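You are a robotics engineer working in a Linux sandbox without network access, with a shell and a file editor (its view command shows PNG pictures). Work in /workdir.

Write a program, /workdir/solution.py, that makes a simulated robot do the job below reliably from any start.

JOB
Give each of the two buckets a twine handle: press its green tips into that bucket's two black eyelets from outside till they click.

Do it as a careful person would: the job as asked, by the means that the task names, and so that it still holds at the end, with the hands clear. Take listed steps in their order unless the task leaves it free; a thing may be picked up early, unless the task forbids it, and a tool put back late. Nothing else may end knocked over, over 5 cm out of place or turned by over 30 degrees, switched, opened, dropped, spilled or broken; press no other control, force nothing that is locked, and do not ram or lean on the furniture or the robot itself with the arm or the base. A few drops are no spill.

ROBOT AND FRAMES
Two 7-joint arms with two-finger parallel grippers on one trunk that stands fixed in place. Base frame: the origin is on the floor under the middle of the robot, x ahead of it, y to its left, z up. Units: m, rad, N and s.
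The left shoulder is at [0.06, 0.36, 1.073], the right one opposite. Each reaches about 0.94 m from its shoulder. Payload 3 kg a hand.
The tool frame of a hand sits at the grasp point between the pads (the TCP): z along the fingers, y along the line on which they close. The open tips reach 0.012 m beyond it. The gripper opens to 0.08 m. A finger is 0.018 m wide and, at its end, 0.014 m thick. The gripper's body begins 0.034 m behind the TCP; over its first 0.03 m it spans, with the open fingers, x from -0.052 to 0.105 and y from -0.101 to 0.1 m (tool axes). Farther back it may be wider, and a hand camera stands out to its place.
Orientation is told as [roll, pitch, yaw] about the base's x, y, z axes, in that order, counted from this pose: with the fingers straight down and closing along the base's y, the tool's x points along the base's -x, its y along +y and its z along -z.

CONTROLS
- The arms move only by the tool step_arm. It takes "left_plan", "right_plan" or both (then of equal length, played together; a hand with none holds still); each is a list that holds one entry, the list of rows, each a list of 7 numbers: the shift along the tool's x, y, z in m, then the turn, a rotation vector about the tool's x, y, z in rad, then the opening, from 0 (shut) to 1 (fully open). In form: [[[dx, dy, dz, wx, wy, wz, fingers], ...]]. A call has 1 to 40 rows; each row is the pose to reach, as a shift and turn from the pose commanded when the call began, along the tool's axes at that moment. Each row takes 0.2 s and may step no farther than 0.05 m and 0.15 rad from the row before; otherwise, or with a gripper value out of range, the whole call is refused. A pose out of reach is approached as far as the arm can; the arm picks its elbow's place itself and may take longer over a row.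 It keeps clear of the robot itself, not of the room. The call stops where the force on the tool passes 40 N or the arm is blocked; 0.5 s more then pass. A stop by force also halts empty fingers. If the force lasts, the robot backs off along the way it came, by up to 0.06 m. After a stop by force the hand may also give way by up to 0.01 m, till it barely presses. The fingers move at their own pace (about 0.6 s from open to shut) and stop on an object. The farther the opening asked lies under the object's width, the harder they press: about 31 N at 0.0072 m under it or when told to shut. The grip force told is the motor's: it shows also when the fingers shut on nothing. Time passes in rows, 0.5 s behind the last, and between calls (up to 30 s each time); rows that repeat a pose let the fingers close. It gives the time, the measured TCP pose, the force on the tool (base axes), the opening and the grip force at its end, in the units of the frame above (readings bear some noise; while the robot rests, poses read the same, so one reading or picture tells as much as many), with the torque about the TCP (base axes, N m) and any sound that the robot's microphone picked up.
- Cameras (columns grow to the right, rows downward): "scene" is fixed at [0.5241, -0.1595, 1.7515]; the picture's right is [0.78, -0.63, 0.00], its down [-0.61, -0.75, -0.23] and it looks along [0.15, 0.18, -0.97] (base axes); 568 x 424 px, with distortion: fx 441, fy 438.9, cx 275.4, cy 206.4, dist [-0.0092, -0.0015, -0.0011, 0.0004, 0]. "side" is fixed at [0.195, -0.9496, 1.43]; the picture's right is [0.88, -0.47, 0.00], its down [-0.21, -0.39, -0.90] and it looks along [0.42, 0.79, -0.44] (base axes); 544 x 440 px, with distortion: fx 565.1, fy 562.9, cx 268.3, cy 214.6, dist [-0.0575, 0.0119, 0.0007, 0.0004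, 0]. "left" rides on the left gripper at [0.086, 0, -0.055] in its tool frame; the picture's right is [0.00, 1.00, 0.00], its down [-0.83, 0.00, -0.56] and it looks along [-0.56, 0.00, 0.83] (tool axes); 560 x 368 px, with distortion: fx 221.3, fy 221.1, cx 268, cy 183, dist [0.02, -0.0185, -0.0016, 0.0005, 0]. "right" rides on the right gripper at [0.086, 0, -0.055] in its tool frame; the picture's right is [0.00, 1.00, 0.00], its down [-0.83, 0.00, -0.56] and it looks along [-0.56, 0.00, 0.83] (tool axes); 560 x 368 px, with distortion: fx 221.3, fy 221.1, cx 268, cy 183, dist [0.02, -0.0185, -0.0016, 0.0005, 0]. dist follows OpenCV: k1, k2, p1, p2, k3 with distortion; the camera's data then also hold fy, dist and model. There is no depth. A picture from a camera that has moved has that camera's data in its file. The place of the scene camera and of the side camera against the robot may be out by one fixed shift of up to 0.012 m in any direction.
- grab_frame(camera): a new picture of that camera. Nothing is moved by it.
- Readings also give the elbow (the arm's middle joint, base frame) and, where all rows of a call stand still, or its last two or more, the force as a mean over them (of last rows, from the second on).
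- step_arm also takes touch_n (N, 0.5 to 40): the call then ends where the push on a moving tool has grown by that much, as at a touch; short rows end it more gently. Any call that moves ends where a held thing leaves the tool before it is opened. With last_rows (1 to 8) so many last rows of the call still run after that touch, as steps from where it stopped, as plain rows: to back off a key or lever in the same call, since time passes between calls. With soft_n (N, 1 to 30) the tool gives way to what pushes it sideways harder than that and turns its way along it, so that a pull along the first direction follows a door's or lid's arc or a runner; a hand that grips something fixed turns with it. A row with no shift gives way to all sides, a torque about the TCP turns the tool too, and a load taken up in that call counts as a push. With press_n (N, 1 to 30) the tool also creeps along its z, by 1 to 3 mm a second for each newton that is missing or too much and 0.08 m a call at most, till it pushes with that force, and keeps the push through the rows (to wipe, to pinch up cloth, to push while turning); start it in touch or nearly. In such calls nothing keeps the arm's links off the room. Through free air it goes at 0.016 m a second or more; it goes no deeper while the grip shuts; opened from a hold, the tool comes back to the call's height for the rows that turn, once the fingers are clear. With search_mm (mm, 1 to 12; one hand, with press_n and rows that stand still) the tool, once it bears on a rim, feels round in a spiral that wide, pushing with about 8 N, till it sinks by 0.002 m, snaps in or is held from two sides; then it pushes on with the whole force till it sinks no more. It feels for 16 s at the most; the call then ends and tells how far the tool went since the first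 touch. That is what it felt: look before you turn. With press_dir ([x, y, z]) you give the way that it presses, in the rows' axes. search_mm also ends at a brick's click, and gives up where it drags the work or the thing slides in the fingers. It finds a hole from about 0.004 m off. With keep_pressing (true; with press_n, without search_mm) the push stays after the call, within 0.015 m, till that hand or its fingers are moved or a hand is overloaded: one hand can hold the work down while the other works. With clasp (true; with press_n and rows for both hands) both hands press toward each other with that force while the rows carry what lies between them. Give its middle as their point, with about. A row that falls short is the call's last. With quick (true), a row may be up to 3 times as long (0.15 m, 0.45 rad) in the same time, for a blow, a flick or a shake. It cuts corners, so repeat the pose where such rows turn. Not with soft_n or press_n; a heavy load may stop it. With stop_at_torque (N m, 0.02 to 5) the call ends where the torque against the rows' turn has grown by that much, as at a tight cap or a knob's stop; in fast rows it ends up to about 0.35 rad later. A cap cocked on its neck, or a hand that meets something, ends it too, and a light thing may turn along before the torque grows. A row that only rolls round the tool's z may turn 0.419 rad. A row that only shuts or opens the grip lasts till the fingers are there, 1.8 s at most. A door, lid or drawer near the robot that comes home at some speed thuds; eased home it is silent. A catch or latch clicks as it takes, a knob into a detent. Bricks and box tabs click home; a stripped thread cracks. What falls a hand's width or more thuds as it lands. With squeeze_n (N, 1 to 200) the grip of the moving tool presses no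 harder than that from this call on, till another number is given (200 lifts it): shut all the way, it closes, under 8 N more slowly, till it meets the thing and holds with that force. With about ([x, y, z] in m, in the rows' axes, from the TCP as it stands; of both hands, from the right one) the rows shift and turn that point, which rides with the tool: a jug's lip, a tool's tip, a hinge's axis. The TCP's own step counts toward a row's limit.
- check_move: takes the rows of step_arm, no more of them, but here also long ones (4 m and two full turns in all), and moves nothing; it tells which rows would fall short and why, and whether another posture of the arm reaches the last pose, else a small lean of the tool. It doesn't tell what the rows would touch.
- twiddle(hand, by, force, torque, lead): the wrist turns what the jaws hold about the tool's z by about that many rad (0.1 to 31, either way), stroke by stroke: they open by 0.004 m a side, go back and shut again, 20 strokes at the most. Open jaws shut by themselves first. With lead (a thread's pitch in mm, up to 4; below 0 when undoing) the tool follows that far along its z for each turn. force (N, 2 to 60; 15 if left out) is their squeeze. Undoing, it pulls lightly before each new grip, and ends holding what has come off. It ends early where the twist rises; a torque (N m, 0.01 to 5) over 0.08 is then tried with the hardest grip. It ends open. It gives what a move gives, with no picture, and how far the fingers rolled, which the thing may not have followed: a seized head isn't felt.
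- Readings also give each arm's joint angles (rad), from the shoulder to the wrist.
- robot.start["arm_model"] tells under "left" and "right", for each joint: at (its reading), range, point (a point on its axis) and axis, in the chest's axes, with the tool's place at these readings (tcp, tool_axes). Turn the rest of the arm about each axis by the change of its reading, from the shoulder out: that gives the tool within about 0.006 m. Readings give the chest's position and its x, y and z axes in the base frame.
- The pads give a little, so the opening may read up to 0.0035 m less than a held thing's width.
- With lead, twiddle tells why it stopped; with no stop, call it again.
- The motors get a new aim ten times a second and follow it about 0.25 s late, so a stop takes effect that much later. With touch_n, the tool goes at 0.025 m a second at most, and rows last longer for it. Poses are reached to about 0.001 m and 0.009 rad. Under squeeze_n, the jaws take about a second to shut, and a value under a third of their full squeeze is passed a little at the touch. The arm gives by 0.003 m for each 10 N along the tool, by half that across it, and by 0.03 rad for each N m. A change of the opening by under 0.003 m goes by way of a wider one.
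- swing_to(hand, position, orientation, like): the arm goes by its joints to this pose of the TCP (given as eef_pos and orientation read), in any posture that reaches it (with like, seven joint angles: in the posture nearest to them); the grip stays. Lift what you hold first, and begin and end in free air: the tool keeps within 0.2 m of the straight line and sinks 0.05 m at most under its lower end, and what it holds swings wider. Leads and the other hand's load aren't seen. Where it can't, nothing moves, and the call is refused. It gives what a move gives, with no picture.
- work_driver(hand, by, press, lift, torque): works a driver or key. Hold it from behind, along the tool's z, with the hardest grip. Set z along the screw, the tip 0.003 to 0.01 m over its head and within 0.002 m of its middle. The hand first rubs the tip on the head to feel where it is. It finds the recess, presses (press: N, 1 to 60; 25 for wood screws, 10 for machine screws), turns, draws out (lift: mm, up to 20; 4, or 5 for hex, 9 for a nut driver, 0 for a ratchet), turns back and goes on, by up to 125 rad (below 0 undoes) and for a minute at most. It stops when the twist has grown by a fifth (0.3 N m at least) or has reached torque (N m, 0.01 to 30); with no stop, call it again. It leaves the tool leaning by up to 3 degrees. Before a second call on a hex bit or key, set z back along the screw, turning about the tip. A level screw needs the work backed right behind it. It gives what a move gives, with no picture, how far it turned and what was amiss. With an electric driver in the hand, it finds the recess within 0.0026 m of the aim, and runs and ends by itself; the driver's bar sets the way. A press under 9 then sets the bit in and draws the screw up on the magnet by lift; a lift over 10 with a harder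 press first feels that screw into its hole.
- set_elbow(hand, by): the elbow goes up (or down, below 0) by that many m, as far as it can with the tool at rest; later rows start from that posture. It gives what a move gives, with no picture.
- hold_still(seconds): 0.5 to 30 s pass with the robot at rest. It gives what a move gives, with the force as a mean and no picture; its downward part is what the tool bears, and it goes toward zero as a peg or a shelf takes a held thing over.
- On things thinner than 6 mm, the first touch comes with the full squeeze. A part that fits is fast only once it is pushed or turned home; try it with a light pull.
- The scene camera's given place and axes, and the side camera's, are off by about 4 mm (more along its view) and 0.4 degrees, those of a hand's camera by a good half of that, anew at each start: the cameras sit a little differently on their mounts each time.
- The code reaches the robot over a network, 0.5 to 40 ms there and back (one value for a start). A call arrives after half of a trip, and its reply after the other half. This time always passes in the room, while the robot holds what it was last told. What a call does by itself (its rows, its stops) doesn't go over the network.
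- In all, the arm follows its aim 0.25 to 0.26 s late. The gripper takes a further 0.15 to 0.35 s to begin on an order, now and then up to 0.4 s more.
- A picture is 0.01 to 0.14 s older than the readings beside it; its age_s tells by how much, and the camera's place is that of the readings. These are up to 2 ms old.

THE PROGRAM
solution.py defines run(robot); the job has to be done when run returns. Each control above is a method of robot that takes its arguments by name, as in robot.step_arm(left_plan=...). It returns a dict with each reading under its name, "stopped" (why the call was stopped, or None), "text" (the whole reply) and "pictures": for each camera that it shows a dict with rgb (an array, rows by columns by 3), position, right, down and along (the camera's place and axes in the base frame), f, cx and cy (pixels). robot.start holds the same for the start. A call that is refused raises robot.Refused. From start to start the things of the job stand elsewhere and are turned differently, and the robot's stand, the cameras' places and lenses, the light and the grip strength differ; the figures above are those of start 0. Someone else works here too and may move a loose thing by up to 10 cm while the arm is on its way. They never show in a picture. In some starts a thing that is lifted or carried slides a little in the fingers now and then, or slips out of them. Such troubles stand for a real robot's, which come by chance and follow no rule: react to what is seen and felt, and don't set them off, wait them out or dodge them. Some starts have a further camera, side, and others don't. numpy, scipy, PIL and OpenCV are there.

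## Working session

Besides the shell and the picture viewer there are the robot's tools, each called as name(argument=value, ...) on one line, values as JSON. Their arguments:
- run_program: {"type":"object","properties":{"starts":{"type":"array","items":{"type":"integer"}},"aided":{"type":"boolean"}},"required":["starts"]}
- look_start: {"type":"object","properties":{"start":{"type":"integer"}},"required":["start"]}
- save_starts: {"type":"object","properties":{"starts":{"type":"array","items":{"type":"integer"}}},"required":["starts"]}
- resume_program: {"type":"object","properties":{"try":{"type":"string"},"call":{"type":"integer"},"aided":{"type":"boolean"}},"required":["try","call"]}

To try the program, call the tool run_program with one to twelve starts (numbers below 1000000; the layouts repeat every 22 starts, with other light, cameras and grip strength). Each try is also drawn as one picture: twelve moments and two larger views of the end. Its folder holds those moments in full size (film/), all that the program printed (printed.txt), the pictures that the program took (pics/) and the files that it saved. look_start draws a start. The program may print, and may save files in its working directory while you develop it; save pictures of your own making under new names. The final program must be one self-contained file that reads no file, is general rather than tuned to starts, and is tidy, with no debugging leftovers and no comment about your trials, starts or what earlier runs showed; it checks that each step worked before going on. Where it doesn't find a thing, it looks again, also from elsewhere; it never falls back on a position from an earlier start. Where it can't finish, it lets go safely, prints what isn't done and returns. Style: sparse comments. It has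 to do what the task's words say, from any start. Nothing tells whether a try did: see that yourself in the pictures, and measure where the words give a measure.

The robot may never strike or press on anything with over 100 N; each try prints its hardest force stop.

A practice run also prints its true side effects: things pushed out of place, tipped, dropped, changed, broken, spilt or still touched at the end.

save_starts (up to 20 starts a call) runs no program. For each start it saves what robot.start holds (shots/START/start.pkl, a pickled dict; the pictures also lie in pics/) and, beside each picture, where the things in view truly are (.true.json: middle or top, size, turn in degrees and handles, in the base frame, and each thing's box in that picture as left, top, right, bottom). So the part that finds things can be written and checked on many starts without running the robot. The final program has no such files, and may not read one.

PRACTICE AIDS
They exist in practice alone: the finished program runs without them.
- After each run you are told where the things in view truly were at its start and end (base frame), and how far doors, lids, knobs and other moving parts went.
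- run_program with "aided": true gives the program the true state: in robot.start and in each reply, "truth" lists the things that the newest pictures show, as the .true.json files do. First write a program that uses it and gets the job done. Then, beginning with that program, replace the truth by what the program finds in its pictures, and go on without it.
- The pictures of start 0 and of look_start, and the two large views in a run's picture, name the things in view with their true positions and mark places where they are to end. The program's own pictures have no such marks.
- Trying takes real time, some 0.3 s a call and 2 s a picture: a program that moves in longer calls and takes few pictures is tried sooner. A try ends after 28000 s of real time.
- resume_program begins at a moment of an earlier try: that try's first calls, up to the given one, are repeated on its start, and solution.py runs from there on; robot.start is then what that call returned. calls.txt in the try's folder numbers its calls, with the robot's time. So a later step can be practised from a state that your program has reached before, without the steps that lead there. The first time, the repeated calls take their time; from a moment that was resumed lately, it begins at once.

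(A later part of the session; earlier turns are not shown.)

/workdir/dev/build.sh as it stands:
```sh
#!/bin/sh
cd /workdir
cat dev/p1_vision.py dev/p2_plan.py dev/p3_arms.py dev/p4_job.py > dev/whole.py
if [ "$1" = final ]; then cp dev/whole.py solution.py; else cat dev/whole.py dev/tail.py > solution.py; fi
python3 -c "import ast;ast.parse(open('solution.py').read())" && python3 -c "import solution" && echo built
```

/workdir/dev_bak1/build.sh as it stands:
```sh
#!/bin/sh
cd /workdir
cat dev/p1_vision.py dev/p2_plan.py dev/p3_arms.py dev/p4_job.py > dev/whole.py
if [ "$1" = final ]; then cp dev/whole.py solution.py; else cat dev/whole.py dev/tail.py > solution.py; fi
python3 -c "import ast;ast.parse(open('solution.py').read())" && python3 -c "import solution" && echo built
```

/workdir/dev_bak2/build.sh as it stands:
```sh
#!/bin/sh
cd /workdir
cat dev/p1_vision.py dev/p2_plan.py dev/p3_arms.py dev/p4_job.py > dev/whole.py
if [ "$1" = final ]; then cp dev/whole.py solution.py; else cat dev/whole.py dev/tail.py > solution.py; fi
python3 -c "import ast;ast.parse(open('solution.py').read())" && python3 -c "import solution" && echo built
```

```bash
cd /workdir && cat dev/p1_vision.py
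```

```text
"""Fit a twine handle to each of two paper buckets.

One hand holds a bucket by the rim and turns it on the table, so that an eyelet faces
the other hand, which presses a tip into it until it clicks.
"""
import itertools
from collections import namedtuple
from contextlib import contextmanager
from dataclasses import dataclass, field, replace

import cv2
import numpy as np
from scipy import ndimage
from scipy.optimize import linear_sum_assignment, minimize
from scipy.spatial.transform import Rotation

HANDS = ("left", "right")
OTHER = {"left": "right", "right": "left"}
UP = np.array([0.0, 0.0, 1.0])
DEG = np.pi / 180
TOOL_DOWN = np.diag([-1.0, 1.0, -1.0])

CAMERA_PLACE = np.array([0.0857, 0.0, -0.0545])
CAMERA_AXES = np.array([[0.0, 1.0, 0.0], [-0.8268, 0.0, -0.5625], [-0.5625, 0.0, 0.8268]])

TABLE_Z, FARTHEST_X = 0.74, 0.92
RIM_Z, RIM_R, BEAD_R, FOOT_R = TABLE_Z + 0.1424, 0.0857, 0.0016, 0.067
EYELET_Z, EYELET_R = TABLE_Z + 0.130, 0.0845
BLOCK_LENGTH, BLOCK_WIDTH, BLOCK_ROUND, PIN_LENGTH, PIN_R = 0.022, 0.012, 0.0015, 0.009, 0.0016
TIP_Z = TABLE_Z + BLOCK_WIDTH / 2
FLIP_SHIFT = 0.001
PALE_GREEN, SURE_GREEN = 0.1, 0.15


def heading(angle):
    angle = np.asarray(angle, float)
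    return np.stack([np.cos(angle), np.sin(angle), np.zeros_like(angle)], -1)


def azimuth(vector):
    return np.arctan2(vector[..., 1], vector[..., 0])


def wrap(angle, period=2 * np.pi):
    return (angle + period / 2) % period - period / 2


def length(vector):
    return np.linalg.norm(vector, axis=-1)


def unit(vector):
    return vector / np.maximum(length(vector), 1e-9)[..., None]


def at_height(point, z):
    point = np.asarray(point, float)
    return np.stack([point[..., 0], point[..., 1], np.full_like(point[..., 0], z)], -1)


def eyelet_point(place, eyelet, radius):
    """A point on the axis of eyelet 0 or 1 of a bucket at place (x, y, azimuth of eyelet 0)."""
    return at_height(place, EYELET_Z) + radius * heading(place[..., 2] + eyelet * np.pi)


def refine(cost, start, steps):
    """Downhill search from start; steps give the scale of each variable."""
    start, steps = np.asarray(start, float), np.asarray(steps, float)
    simplex = np.vstack([np.zeros(len(start)), np.eye(len(start))])
    found = minimize(lambda v: cost(start + v * steps), simplex[0], method="Nelder-Mead",
                     options={"initial_simplex": simplex, "xatol": 0.03, "fatol": np.inf})
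    return start + found.x * steps, found.fun


@dataclass(eq=False)
class Bucket:
    centre: np.ndarray
    angle: float
    filled: list = field(default_factory=list)
    handled_from: np.ndarray = None

    @property
    def home(self):
        return self.place if self.handled_from is None else self.handled_from

    @property
    def place(self):
        return np.array([self.centre[0], self.centre[1], self.angle])

    @property
    def at_home(self):
        offset = self.place - self.home
        return length(offset[:2]) < 0.043 and abs(wrap(offset[2])) < 24 * DEG

    def seated_tips(self):
        return [eyelet_point(self.place, eyelet, EYELET_R + BLOCK_LENGTH / 2) for eyelet in self.filled]


@dataclass(eq=False)
class Tip:
    """A tip lying on the table: the middle of its block, the azimuth of its pin, and how sure that end is."""
    centre: np.ndarray
    angle: float
    evidence: float = 0.0

    @property
    def sure(self):
        return self.evidence > 0.12

    def flipped(self):
        return Tip(self.centre + FLIP_SHIFT * heading(self.angle), wrap(self.angle + np.pi), -self.evidence)

    def update(self, seen):
        """Takes over a new sighting; if the tip has kept its place, the evidence of both counts."""
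        if length(seen.centre - self.centre) < 0.012 and abs(wrap(seen.angle - self.angle, np.pi)) < 30 * DEG:
            seen.evidence += min(self.evidence, 0.5) * np.sign(np.cos(seen.angle - self.angle))
        seen = seen if seen.evidence >= 0 else seen.flipped()
        self.centre, self.angle, self.evidence = seen.centre, seen.angle, seen.evidence


# ---------------------------------------------------------------- vision

class View:
    """A picture with its camera; a hand's camera is corrected by shift (tool axes)."""

    def __init__(self, picture, opening=None, shift=np.zeros(3)):
        self.rgb = np.asarray(picture["rgb"], np.float32)
        self.axes = np.array([picture[k] for k in ("right", "down", "along")], float)
        self.origin = np.array(picture["position"], float)
        self.focal = np.array([picture["f"], picture.get("fy", picture["f"])])
        self.middle = np.array([picture["cx"], picture["cy"]])
        self.dist = np.array(picture.get("dist", np.zeros(5)), float)
        self.opening = opening
        self.clear = np.ones(self.rgb.shape[:2], np.float32)
        if opening is not None:
            self.tool = self.axes.T @ CAMERA_AXES
            self.tcp = self.origin - self.tool @ CAMERA_PLACE
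            self.origin = self.origin + self.tool @ shift
            self.mask_hand()
        self.smooth = cv2.GaussianBlur(self.rgb, (0, 0), 0.7)
        red, green, blue = np.moveaxis(self.smooth, 2, 0)
        self.red = np.ascontiguousarray(red)
        self.green = (green - np.maximum(red, blue)) / (green + 12)
        self.twine = ndimage.binary_dilation((red > green) & (green > 1.25 * blue))
        patches = ndimage.binary_opening(self.green > PALE_GREEN)
        self.patches = patches | (ndimage.binary_closing(patches, np.ones((7, 7))) & self.twine)

    def mask_hand(self):
        half = self.opening / 2
        boxes = [((-0.009, 0.009), (half - 0.001, half + 0.014), (-0.006, 0.0105)),
                 ((-0.010, 0.010), (half + 0.006, half + 0.024), (-0.04, -0.012))]
        for side in (-1, 1):
            pad, shank = [np.array(list(itertools.product(*box))) * [1, side, 1] for box in boxes]
            for part in (pad, np.vstack([shank, pad[np.abs(pad[:, 1]) > half]])):
                outline = cv2.convexHull(self.project(self.from_tool(part)).round().astype(np.int32))
                cv2.fillConvexPoly(self.clear, outline, 0)
        self.clear[int(self.middle[1] + 0.72 * self.focal[1]):] = 0

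    def from_tool(self, points):
        return self.tcp + points @ self.tool.T

    def project(self, points):
        local = (points - self.origin) @ self.axes.T
        depth = np.maximum(local[..., 2], length(local[..., :2]) / 3 + 1e-9)
        x, y = local[..., 0] / depth, local[..., 1] / depth
        k1, k2, p1, p2, k3 = self.dist
        r2 = np.minimum(x * x + y * y, 2.6)
        gain = 1 + r2 * (k1 + r2 * (k2 + r2 * k3))
        bent = np.stack([x * gain + 2 * p1 * x * y + p2 * (r2 + 2 * x * x),
                         y * gain + 2 * p2 * x * y + p1 * (r2 + 2 * y * y)], -1)
        return bent * self.focal + self.middle

    def ray(self, pixel):
        matrix = np.array([[self.focal[0], 0, self.middle[0]], [0, self.focal[1], self.middle[1]], [0, 0, 1]])
        flat = cv2.undistortPoints(np.array([[pixel]], float), matrix, self.dist).ravel()
        return unit(np.append(flat, 1) @ self.axes)

    def on_plane(self, pixel, z):
        ray = self.ray(pixel)
        return self.origin + ray * (z - self.origin[2]) / min(ray[2], -1e-3)

    def sample(self, image, points):
        pixels = self.project(points).astype(np.float32)
        rows = pixels if pixels.ndim == 3 else pixels.reshape(1, -1, 2)
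        values = cv2.remap(image, rows, None, cv2.INTER_LINEAR)
        return values.reshape(pixels.shape[:-1] + image.shape[2:])

    def sees(self, points, buckets=()):
        seen = self.sample(self.clear, points) > 0.99
        for bucket, z in itertools.product(buckets, np.linspace(TABLE_Z + 0.007, RIM_Z, 10)):
            share = (z - points[..., 2]) / (self.origin[2] - points[..., 2] + 1e-9)
            crossing = points + share[..., None] * (self.origin - points)
            inside = length((crossing - bucket.centre)[..., :2]) < wall_radius(z) + 0.002
            seen &= ~(inside & (share > 0) & (share < 1))
        return seen


def wall_radius(z):
    return FOOT_R + (RIM_R - FOOT_R) * np.clip((z - TABLE_Z) / (RIM_Z - TABLE_Z), 0, 1)


def camera_shift(views):
    """How far a hand's camera sits off its stated place, from the outline of the dark pads."""
    edges = [((9, -0.5, 9.4), (9, 8, 9.4), (0, 0, 1)), ((9, 9.1, 8.5), (9, 9.1, -4), (0, 1, 0)),
             ((6, 8.1, -5.4), (-8, 8.4, -5), (0, 1, 0)), ((-9, 7.5, -5), (-9, 1, -5), (-1, 0, -1)),
             ((-9, 0.35, -4), (-9, 0.35, 1), (0, -1, 0))]
    probes = []
    for view in views:
        pairs = [(np.linspace(a, b, 8) + np.multiply.outer([-0.5, 0.5], unit(np.array(out)))[:, None])
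                 for a, b, out in edges]
        pairs = np.concatenate(pairs, 1) / 1000 + [0, view.opening / 2, 0]
        points = view.from_tool(np.concatenate([pairs, pairs * [1, -1, 1]], 1))
        probes.append((view, np.log(view.smooth.mean(2) + 15), points))

    def cost(shifts):
        contrasts = []
        for view, image, points in probes:
            inner, outer = (view.sample(image, side - (shifts @ view.tool.T)[..., None, :]) for side in points)
            contrasts.append(np.tanh(1.5 * (outer - inner)).mean(-1))
        return -np.mean(contrasts, 0)

    across, along = np.arange(-10, 11) * 0.0008, np.arange(-9, 10) * 0.0016
    starts = np.array(list(itertools.product(across, across, along))) @ CAMERA_AXES
    return min((refine(cost, start, [0.001] * 3) for start in starts[np.argsort(cost(starts))[:4]]),
               key=lambda found: found[1])[0]


def table_grid(z, cell):
    x, y = np.meshgrid(np.arange(0.36, 1.06, cell), np.arange(-0.66, 0.66, cell), indexing="ij")
    return np.stack([x, y, np.full_like(x, z)], -1)


def rim_match(view, centre):
    """Edge strength along the rim's bead, and which of its points are in view."""
    around = np.linspace(0, 2 * np.pi, 120, endpoint=False)
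    points = at_height(centre, RIM_Z) + RIM_R * heading(around)
    across = unit(np.cross(heading(around + np.pi / 2), points - view.origin))
    step = length(points - view.origin)[:, None] / view.focal[0] * 0.8
    probes = np.stack([points + across * (side * BEAD_R + way * step) for side in (-1, 1) for way in (-1, 1)])
    colours = np.sqrt(view.sample(view.smooth, probes) + 5)
    edges = np.tanh(length(colours[1::2] - colours[::2]) / 2.5)
    outer_is_second = np.sum(across * heading(around), 1) > 0
    outer, inner = np.where(outer_is_second, edges[::-1], edges)
    resolved = np.clip(BEAD_R / step[:, 0] - 1.2, 0, 1)
    return (outer + resolved * inner) / (1 + resolved), view.sees(points)


def looks_like_bucket(views, centre):
    """A pale mouth above an orange wall."""
    around = np.linspace(0, 2 * np.pi, 36, endpoint=False)
    pale, orange = [], []
    for view in views:
        mouth = at_height(centre, RIM_Z) + 0.072 * heading(around)
        wall = at_height(centre, RIM_Z - 0.03) + wall_radius(RIM_Z - 0.03) * heading(around)
        facing = np.sum(unit(view.origin - wall) * (heading(around) - 0.13 * UP), 1) > 0.25
        red, green, blue = view.sample(view.smooth, mouth)[view.sees(mouth)].T
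        pale.extend((green > 0.72 * red) & (blue < 1.12 * red) & (red > 45))
        red, green, blue = view.sample(view.smooth, wall)[view.sees(wall) & facing].T
        orange.extend(green < 0.78 * red)
    return len(pale) > 12 and np.mean(pale) > 0.7 and (len(orange) < 4 or np.mean(orange) > 0.45)


def steepest_sight(views, centre):
    """Sine of the steepest angle at which a camera looks down on the rim."""
    return max(unit(view.origin - at_height(centre, RIM_Z))[2] for view in views)


def find_rims(views, cell=0.0025):
    """Centres of the buckets' rims, best first."""
    grid = table_grid(RIM_Z, cell)
    offset = np.arange(-38, 39) * cell
    spot = offset[:, None] + 1j * offset[None]
    ring = np.exp(-0.5 * ((np.abs(spot) - RIM_R) / 0.003) ** 2)
    kernel = ring / ring.sum() * np.exp(2j * np.angle(spot))
    votes = np.zeros(grid.shape[:2])
    for view in views:
        flat = np.sqrt(view.sample(view.smooth, grid) + 5)
        slope = cv2.Sobel(flat, cv2.CV_32F, 0, 1) + 1j * cv2.Sobel(flat, cv2.CV_32F, 1, 0)
        doubled = (slope ** 2).sum(2) / ((np.abs(slope) ** 2).sum(2) + 12)
        doubled *= ndimage.binary_erosion(view.sees(grid), iterations=2)
        votes += sum(cv2.filter2D(np.ascontiguousarray(part(doubled)), -1, np.ascontiguousarray(part(kernel)),
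                                  borderType=cv2.BORDER_CONSTANT) for part in (np.real, np.imag))
    peaks = (votes == ndimage.maximum_filter(votes, 13)) & (votes > 0.15) & (grid[..., 0] < FARTHEST_X)
    found = []
    for rough in grid[peaks][np.argsort(-votes[peaks])][:8]:
        centre = fit_rim(views, rough)
        if (centre is not None and steepest_sight(views, centre) > 0.43 and looks_like_bucket(views, centre)
                and all(length(centre - other) > 1.9 * RIM_R for other in found)):
            found.append(centre)
    return found


def fit_rim(views, rough, least_points=40):
    """Centre of the bucket that stands within a few millimetres of rough, or None."""
    def cost(xy):
        return -sum((strength * seen).sum() for strength, seen in (rim_match(v, xy) for v in views))

    starts = [rough[:2] + step for step in itertools.product(np.linspace(-0.004, 0.004, 5), repeat=2)]
    centre = at_height(refine(cost, min(starts, key=cost), [0.001, 0.001])[0], TABLE_Z)
    strengths = np.concatenate([s[seen] for s, seen in (rim_match(v, centre) for v in views)])
    return centre if len(strengths) >= least_points and strengths.mean() > 0.37 else None


def eyelet_angle(views, centre):
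    """Azimuth of the line through the two eyelets (within half a turn), or None."""
    around = np.arange(720) * 0.5 * DEG
    middle, outward = at_height(centre, EYELET_Z), heading(around)
    score = np.zeros(720)
    for view in views:
        sleeve, flange = middle + (EYELET_R - 0.0055) * outward, middle + EYELET_R * outward
        over_rim = sleeve + (view.origin - sleeve) * (RIM_Z - EYELET_Z) / max(view.origin[2] - EYELET_Z, 1e-3)
        parts = [(sleeve, length((over_rim - centre)[:, :2]) < RIM_R - 0.004),
                 (flange, np.sum(unit(view.origin - flange) * outward, 1) > 0.3)]
        for points, open_to_view in parts:
            red, seen = view.sample(view.red, points), view.sees(points)
            beside = np.minimum(np.roll(red, 17), np.roll(red, -17))
            seen &= np.roll(seen, 17) & np.roll(seen, -17) & open_to_view
            score += seen * np.clip((beside - red) / (beside + 20) - 0.1, 0, 1)
    score = ndimage.uniform_filter1d(score[:360] + score[360:], 7, mode="wrap")
    peak = score.argmax()
    if score[peak] < 0.25:
        return None
    near = np.arange(peak - 14, peak + 15)
    return wrap(np.average(near, weights=np.maximum(score[near % 360] - score[peak] / 3, 0)) * 0.5 * DEG, np.pi)


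def find_hole(view, centre, angle):
    """The eyelet's hole as seen from outside: dark, in a pale ring, on a dark flange."""
    around = np.linspace(0, 2 * np.pi, 20, endpoint=False)
    circle = np.outer(np.cos(around), heading(angle + np.pi / 2)) + np.outer(np.sin(around), UP)
    rings = np.multiply.outer([0.0009, 0.0027, 0.0042, 0.0058, 0.0082], circle)
    image = np.log(view.red + 12)

    def place(offset):
        return at_height(centre, EYELET_Z + offset[1]) + EYELET_R * heading(angle + offset[0] / EYELET_R)

    def cost(offset):
        points = place(offset) + rings
        hole, sink, flange, edge, wall = view.sample(image, points)
        seen = view.sees(points[-1]) & (view.sample(view.green, points[-1]) < 0.1)
        rounded = np.tanh(3 * (sink - hole)).mean() + np.tanh(3 * (sink - flange)).mean()
        return -(rounded + (np.tanh(1.5 * (wall - edge)) * seen).sum() / max(seen.sum(), 8)) / 3

    starts = itertools.product(np.arange(-0.007, 0.0071, 0.001), np.arange(-0.005, 0.0051, 0.001))
    offset, value = refine(cost, min(starts, key=cost), [0.0005, 0.0005])
    return place(offset) if value < -0.3 else None


def tip_outline(view, centre, axes):
    """Projected points of the block and of the pin; axes are the pin's direction and two sides."""
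    half = np.array([BLOCK_LENGTH, BLOCK_WIDTH, BLOCK_WIDTH]) / 2
    signs = np.array(list(itertools.product((-1, 1), repeat=3)))
    block = np.vstack([signs * (half - 0.0006 * (1 - keep)) for keep in np.eye(3)])
    ball = unit(np.vstack([signs, np.eye(3), -np.eye(3)])) * PIN_R
    pin = np.vstack([ball + [half[0] + reach, 0, 0] for reach in (0, PIN_LENGTH - PIN_R)])
    return [view.project(centre + part @ axes) for part in (block, pin)]


def tip_misfit(view, near):
    """A function that tells how badly a tip at (centre, axes) matches the green patch at near."""
    reach = int(view.focal[0] * 0.034 / ((near - view.origin) @ view.axes[2])) + 3
    column, row = view.project(near).round().astype(int)
    left, top = max(column - reach, 0), max(row - reach, 0)
    window = np.s_[top:max(row + reach, 1), left:max(column + reach, 1)]
    rgb, clear = view.smooth[window], view.clear[window]
    labels, count = ndimage.label(view.patches[window])
    if not count:
        return None
    rows, columns = np.nonzero(labels)
    nearest = np.argmin(np.hypot(rows + top - row, columns + left - column))
    core = labels == labels[rows[nearest], columns[nearest]]
    chroma = rgb[..., 1] - (rgb[..., 0] + rgb[..., 2]) / 2
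    level = np.maximum(ndimage.maximum_filter(chroma, 5), 0.6 * np.median(chroma[core]))
    around = ndimage.binary_dilation(core, iterations=5)
    inside = ndimage.binary_erosion(core, iterations=2) & (view.green[window] > SURE_GREEN)
    patch = np.maximum(np.clip(chroma / level * 1.15 - 0.08, 0, 1) * around, inside)
    covered = view.twine[window] & core & (view.green[window] < SURE_GREEN)
    clear = clear * ~(ndimage.binary_dilation((labels > 0) & ~around, iterations=2) | covered)

    def misfit(centre, axes):
        canvas = np.zeros((4 * patch.shape[0], 4 * patch.shape[1]), np.uint8)
        for part in tip_outline(view, centre, axes):
            corners = ((part - [left, top] + 0.5) * 4 - 0.5) * 16
            cv2.fillConvexPoly(canvas, cv2.convexHull(corners.round().astype(np.int32)), 255, cv2.LINE_8, 4)
        drawn = cv2.resize(canvas, patch.shape[::-1], interpolation=cv2.INTER_AREA) / 255
        return np.sum(clear * (cv2.GaussianBlur(drawn, (0, 0), 0.9) - patch) ** 2) / np.sum(patch)

    return misfit


def tip_axes(angle, pitch=0.0):
    along = np.cos(pitch) * heading(angle) + np.sin(pitch) * UP
    return np.array([along, heading(angle + np.pi / 2), np.cross(along, heading(angle + np.pi / 2))])


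def fit_tip(view, near):
    """The tip that lies flat at about near, or None; its angle is None if the pin's end is in doubt."""
    misfit = tip_misfit(view, near)
    if misfit is None:
        return None

    def cost(pose):
        return misfit(at_height(pose, TIP_Z), tip_axes(pose[2]))

    steps = [0.002, 0.002, 0.25]
    line = min(np.arange(0, np.pi, np.pi / 8), key=lambda angle: cost([*near[:2], angle]))
    fits = [refine(cost, [*near[:2], angle], steps) for angle in (line, line + np.pi)]
    (pose, value), (_, rival) = sorted(fits, key=lambda fit: fit[1])
    if value > 0.25:
        return None
    return Tip(at_height(pose, TIP_Z), wrap(pose[2]), np.log(rival / value))


def held_tip(view):
    """The pin's end of the held tip (tool axes) and the hand's lean that makes it level, or None.

    The block may have slid and pitched between the pads; its two ends show against the bucket's wall.
    """
    eye = (view.origin - view.tcp) @ view.tool

    def on_block(along, up, above, lean):
        along, up = along + TIP_GRIP_BACK, up + above - TIP_AXIS_BELOW
        return np.stack(np.broadcast_arrays(-along * np.cos(lean) - up * np.sin(lean), 0,
                                            along * np.sin(lean) - up * np.cos(lean)), -1)

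    def end_angles(above, lean):
        corners = [on_block(way * (BLOCK_LENGTH / 2 - BLOCK_ROUND), way * (BLOCK_WIDTH / 2 - BLOCK_ROUND), above, lean) - eye
                   for way in (1, -1)]
        return np.array([np.arctan2(corner[..., 2], -corner[..., 0]) - way * BLOCK_ROUND / length(corner)
                         for way, corner in zip((1, -1), corners)])

    spacing, span = 0.002, 7
    angles = end_angles(0, TIP_LEAN).mean() + np.arange(-120, 121) * spacing
    fan = eye * [1, 0, 1] + 0.107 * np.stack([-np.cos(angles), 0 * angles, np.sin(angles)], 1)
    strips = view.sample(view.smooth, view.from_tool(fan + np.linspace([0, -0.004, 0], [0, 0.004, 0], 9)[:, None]))
    hues = np.log((strips[..., 1] + 8) / (strips[..., 0] + 8))
    greenest = np.argsort(hues, 0)[4:]
    colours, hue = np.take_along_axis(strips, greenest[..., None], 0).mean(0), np.take_along_axis(hues, greenest, 0).mean(0)
    step = ndimage.gaussian_filter1d(hue, 3, order=1) / 0.1
    above, lean = np.meshgrid(np.arange(-0.007, 0.005, 0.0002), TIP_LEAN + np.arange(-26, 27) * DEG)
    far, near = np.rint((end_angles(above, lean) - angles[0]) / spacing).astype(int)
    wall_between = np.cumsum(hue < -0.45)
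    score = step[far] - step[near] - 0.5 * ((lean - TIP_LEAN) / (25 * DEG)) ** 2 - 0.05 * (wall_between[near - 4] - wall_between[far + 4])
    ends = far.flat[score.argmax()], near.flat[score.argmax()]
    print("ends", round(score.max(), 2), np.round(step[list(ends)], 2))
    if score.max() < 0.6 or hue[ends[0]:ends[1]].max() < 0.25:
        return None
    seen = []
    for end in ends:
        before, change = colours[end - span], colours[end + span] - colours[end - span]
        share = np.clip((colours[end - span + 1:end + span] - before) @ change / (change @ change), 0, 1)
        seen.append(angles[end + span] - (share.sum() + 0.5) * spacing)
    (above, lean), _ = refine(lambda v: np.sum(((end_angles(*v) - seen) / 0.0023) ** 2) + 1.5 * abs(v[1] - TIP_LEAN) / DEG,
                              [0, TIP_LEAN], [0.001, 0.05])
    print("held", round(above * 1000, 1), round(lean / DEG, 1))
    return on_block(BLOCK_LENGTH / 2 + PIN_LENGTH, 0, above, lean), lean


def shows_tip(view, point):
    """Whether there is a tip's green at this point."""
    offsets = np.array(list(itertools.product(np.linspace(-0.01, 0.01, 9), repeat=2))) @ view.axes[:2]
    return np.mean(view.sample(view.green, point + offsets) > 0.2) > 0.08


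def green_spots(view, buckets, table, aloft):
    """Places on the table where the picture shows a green patch of a tip's size, other than the tips aloft."""
    labels, _ = ndimage.label(view.patches)
    spots = []
    for index, window in enumerate(ndimage.find_objects(labels), 1):
        rows, columns = np.nonzero(labels[window] == index)
        if len(rows) < 8 or view.green[window][rows, columns].max() < SURE_GREEN:
            continue
        spot = view.on_plane((columns.mean() + window[1].start, rows.mean() + window[0].start), TIP_Z)
        sight = spot - view.origin
        area = len(rows) * (sight @ view.axes[2]) ** 3 / length(sight) / view.focal.prod()
        if (1.1e-4 < area < 8e-4 and table.inside(spot) > -0.01 and table.card_gap(spot) > 0
                and view.sees(spot + 0.006 * heading(np.arange(4) * np.pi / 2), buckets).all()
                and all(length(np.cross(point - view.origin, unit(sight))) > 0.02 for point in aloft)):
            spots.append(spot)
    return spots


class Table:
    """Map of the table top: how far a point is from its edges and from the cards at its back."""
    CELL = 0.005

    def __init__(self, views, buckets):
        grid = table_grid(TABLE_Z, self.CELL)
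        self.corner = grid[0, 0, :2]
        from_bucket = np.min([length(grid - bucket.centre) for bucket in buckets], 0)
        seen, bright, warm = np.zeros((3, *grid.shape[:2]))
        for view in views:
            visible = view.sees(grid, buckets)
            rgb = view.sample(cv2.medianBlur(view.rgb, 5), grid) + 1
            beside = visible & (from_bucket > 0.1) & (from_bucket < 0.16)
            if beside.sum() < 50:
                continue
            level, tint = rgb.max(2), np.log(rgb[..., 0] / rgb[..., 2])
            lit = level > 0.55 * np.median(level[beside])
            seen += visible
            bright += visible & lit
            warm += visible & lit & (tint > np.median(tint[beside]) + 0.10) & (rgb[..., 1] > 0.8 * rgb[..., 0])
        top = ndimage.binary_opening((2 * bright > seen) | (from_bucket < FOOT_R), iterations=2)
        labels, _ = ndimage.label(top)
        top = np.isin(labels, labels[from_bucket < 0.02])
        outline = cv2.convexHull(np.argwhere(top)[:, ::-1].astype(np.int32))
        top = cv2.fillConvexPoly(np.zeros(top.shape, np.uint8), outline, 1) > 0
        behind = grid[..., 0] > min(bucket.centre[0] for bucket in buckets) + RIM_R
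        card = ndimage.binary_opening(top & behind & (2 * warm > seen), iterations=1)
        card = np.maximum.accumulate(card, 0)
        card[-1] = True
        distance = ndimage.distance_transform_edt
        self.edge_map = (distance(top) - distance(~top)) * self.CELL
        self.card_map = distance(~card) * self.CELL

    def lookup(self, image, points):
        index = np.rint((points[..., :2] - self.corner) / self.CELL).astype(int)
        index = np.clip(index, 0, np.array(image.shape) - 1)
        return image[index[..., 0], index[..., 1]]

    def inside(self, points):
        return self.lookup(self.edge_map, points)

    def card_gap(self, points):
        return self.lookup(self.card_map, points)
```

```bash
cd /workdir && cat dev/tail.py dev/faults.py dev/sum.py dev/t5.py dev/dbg.py
```

```text
# ---- dev logging
import pickle, sys, time, traceback
LOG = []; CTX = []; TRACE = []
def _note(*a):
    TRACE.append(" ".join(str(x) for x in a))
_print = print
def print(*a):
    _note("PRINT", *a)
    if str(a[0]).startswith(("Trouble", "Not", "Done")): _print(*a)
def _wrap(cls, name):
    f = getattr(cls, name)
    def g(self, *a, **k):
        CTX.append(name); _note(">" * len(CTX), name, *[x for x in a if isinstance(x, (str, int))])
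        try: return f(self, *a, **k)
        finally: CTX.pop()
    setattr(cls, name, g)
for n, f in list(vars(Job).items()):
    if callable(f) and not n.startswith("__") and n not in ("loose_tips", "planner", "viewpoints", "sight_tips", "observe", "grasp_pose", "work", "feel_bucket", "go_surveying", "persist", "holds_tip_aloft", "make_way", "fit_handle"): _wrap(Job, n)
class _Proxy:
    def __init__(s, r): s.r = r; s.start = r.start; s.Refused = r.Refused; s.n = 0; s.last = r.start
    def __getattr__(s, name):
        f = getattr(s.r, name)
        def g(**k):
            o = f(**k); s.n += 1
            if name == "grab_frame":
                c = k["camera"]
                LOG.append(dict(name=f"{s.n} " + "/".join(CTX[-2:]), cam=c, pic=o["pictures"][c], truth=o.get("truth"), call=s.n, shift=JOB[0].arms.shift.get(c),
                    buckets={h: (b.place, list(b.filled)) for h, b in JOB[0].buckets.items()}, tips={h: [(t.centre, t.angle, t.evidence) for t in T] for h, T in JOB[0].tips.items()},
                    read={a: b for a, b in s.last.items() if a not in ("pictures", "text", "truth")}))
                _note(f"  [{s.n}] pic", len(LOG) - 1, c)
            elif name == "check_move": _note(f"  [{s.n}] check", o["text"][:160])
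            elif "time" in o:
                s.last = o
                extra = [l for l in o["text"].split("\n") if l and not l.startswith(("left", "right", "chest", "time"))]
                for h in HANDS:
                    if h + "_plan" in k:
                        _note(f"  [{s.n}] t{o['time']}", h, len(k[h + "_plan"][0]), "rows", o[h + "_eef_pos"], np.round(np.array(o[h + "_orientation"]) / DEG).astype(int), "F", o[h + "_force"], "w", o[h + "_grip_width"], {a: b for a, b in k.items() if "plan" not in a} or "", o["stopped"] or "", extra or "")
            return o
        return g
JOB = []
_init = Job.__init__
def _i(self, robot): JOB.append(self); _init(self, robot)
Job.__init__ = _i
_bp = Planner.best_plan
def _b(self, hand, tips):
    p = _bp(self, hand, tips); f = lambda s: f"{s.grip.hand}@{s.grip.bearing/DEG:.0f}/{s.grip.side}->({s.end[0]:.3f},{s.end[1]:.3f},{s.end[2]/DEG:.0f})"
    _note("PLAN from", np.round(self.bucket.place * [1, 1, 1 / DEG], 3), p and (round(p.cost, 1), np.round(p.tip.centre, 3), p.eyelet, [f(s) for s in p.turning], f(p.holding)))
    return p
Planner.best_plan = _b
_ob = Job.observe
def _o(self, *a, **k):
    r = _ob(self, *a, **k)
    _note("    obs", *[("B" + str(np.round(t.place * [1, 1, 1 / DEG], 4)) if isinstance(t, Bucket) else f"T({t.centre[0]:.4f},{t.centre[1]:.4f},{t.angle/DEG:.0f},e{t.evidence:.2f})") for t in r])
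    return r
Job.observe = _o
_run = run
def run(robot):
    np.set_printoptions(suppress=True)
    try: _run(_Proxy(robot))
    except Exception:
        _note(traceback.format_exc()); _print(traceback.format_exc()[-600:])
    finally:
        pickle.dump(LOG, open("log.pkl", "wb")); open("trace.txt", "w").write("\n".join(TRACE))

# ---- practice-only fault injection: one fault per tip
FAULT = dict(done=set())
def _n(job): return sum(len(b.filled) for b in job.buckets.values())
_mode = lambda job: (_n(job) + int(job.arms.robot.start["left_eef_pos"][0] * 1e4)) % 4
_carry = Job.carry_tip
def _c(self, hand, goal):
    m = _mode(self)
    if _n(self) in FAULT["done"] or m in (0, 3): return _carry(self, hand, goal)
    FAULT["done"].add(_n(self)); go = self.arms.go; _note("FAULT drop", m)
    def cut(h, *w, **k):
        go(h, *w[:2 if m == 1 else 9], **k); self.arms.set_opening(h, 0.03); self.arms.set_opening(h, 0); raise Trouble("injected drop")
    self.arms.go = cut
    try: _carry(self, hand, goal)
    finally: del self.arms.go
Job.carry_tip = _c
_aim = Job.aim
def _a(self, hand, plan, nudge):
    m = _mode(self)
    if _n(self) not in FAULT["done"]:
        if m == 0:
            FAULT["k"] = FAULT.get("k", 0) + 1; _note("FAULT miss")
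            if FAULT["k"] == len(NUDGES): FAULT["done"].add(_n(self))
            return _aim(self, hand, plan, (0.0055, nudge[1]))
        if m == 3:
            FAULT["done"].add(_n(self)); _note("FAULT drop at eyelet"); self.arms.set_opening(hand, 0.03); self.arms.set_opening(hand, 0)
    return _aim(self, hand, plan, nudge)
Job.aim = _a
import sys,glob,re
for d in sorted(glob.glob(f'runs/{sys.argv[1]}_start*'),key=lambda d:int(d.split('start')[1])):
    L=open(d+'/trace.txt').read().split('\n')
    out=[];pk=0;press=0
    for i,l in enumerate(L):
        if l.startswith('PRINT') and l.split()[1].startswith(('Trouble','Not')): out.append(f'{i}:{l[6:120]}')
        if 'Traceback' in l: out.append(f'{i}:TRACEBACK')
        if 'press_in' in l: press+=1
    F=[(max(abs(float(x)) for x in m.group(1).split(',')),i) for i,l in enumerate(L) if (m:=re.search(r' F \[([^\]]*)\]',l))]
    held=[tuple(map(float,l.split()[2:4])) for l in L if l.startswith('PRINT held')]
    print(d[5:],'presses',press,'maxF',max(F),'checks',sum('check' in l for l in L),'short',sum('fall short' in l for l in L),'held',held,*out,sep=' ')
import sys,pickle,time;sys.path.insert(0,'dev')
exec(open('dev/p1_vision.py').read()+open('dev/p2_plan.py').read())
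from t1 import truth
def st(ss,b):
    f=lambda pl:f"({(pl[0]-b.home[0])*1000:.0f},{(pl[1]-b.home[1])*1000:.0f},{(pl[2]-b.home[2])/DEG:.0f})"
    return 'None' if ss is None else ''.join(s.grip.hand[0]+f(s.end) for s in ss)
def show(p,b):
    if p is None: return 'NONE'
    return f"c{p.cost:.1f} psi{wrap(p.holding.end[2]+p.eyelet*np.pi)/DEG:.0f} off{wrap(p.holding.grip.bearing,np.pi)/DEG:.0f} "+st(p.turning,b)+'|'+st([p.holding],b)
for s in range(22):
    d=pickle.load(open(f'shots/{s}/start.pkl','rb'))
    vs=[View(d['pictures'][h],d[h+'_grip_width']) for h in HANDS]
    bs=sorted([Bucket(c,eyelet_angle(vs,c) or 0) for c in find_rims(vs)[:2]],key=lambda b:-b.centre[1]);tb=Table(vs,bs)
    T=sorted([t for t in truth(s) if t['name']=='handle tip'],key=lambda t:-t['centre'][1])
    tips=[Tip(np.array(t['centre']),(t['yaw']+180)*DEG) for t in T]
    if s in(1,2,3,8,16,17): tips[0].angle=-150*DEG;tips[1].angle=-150*DEG
    for h,b,o,mine in(('left',bs[0],bs[1],tips[:2]),('right',bs[1],bs[0],tips[2:])):
        b.handled_from=b.place;out=[];t0=time.time()
        for k in range(2):
            p=Planner(tb,b,o,tips).best_plan(h,mine);out.append(show(p,b))
            if p is None: break
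            mine.remove(p.tip);tips=[t for t in tips if t is not p.tip];b.filled.append(p.eyelet);b.centre=at_height(p.holding.end,TABLE_Z);b.angle=p.holding.end[2]
        r=Planner(tb,b,o,tips).route_home(0.025 if h=='left' else 0)
        print(s,h[0],' ; '.join(out),'home',st(r,b),f'{time.time()-t0:.1f}s')
        if r: b.centre=at_height(r[-1].end,TABLE_Z);b.angle=r[-1].end[2]
import sys,pickle;sys.path.insert(0,'dev')
exec(''.join(open(f'dev/{n}.py').read() for n in('p1_vision','p2_plan','p3_arms','p4_job')))
np.set_printoptions(suppress=True,precision=4,linewidth=200)
def load(r): return pickle.load(open(f'runs/{r}/log.pkl','rb'))
def view_of(e,shift=None): return View(e['pic'],e['read'][e['cam']+'_grip_width'],e['shift'] if shift is None else shift)
def tr(e,name): return [t for t in e['truth'] if name in t['name']]
```

```bash
cd /workdir && dev/build.sh && cp -r dev dev_bak3
```

```text
built
```

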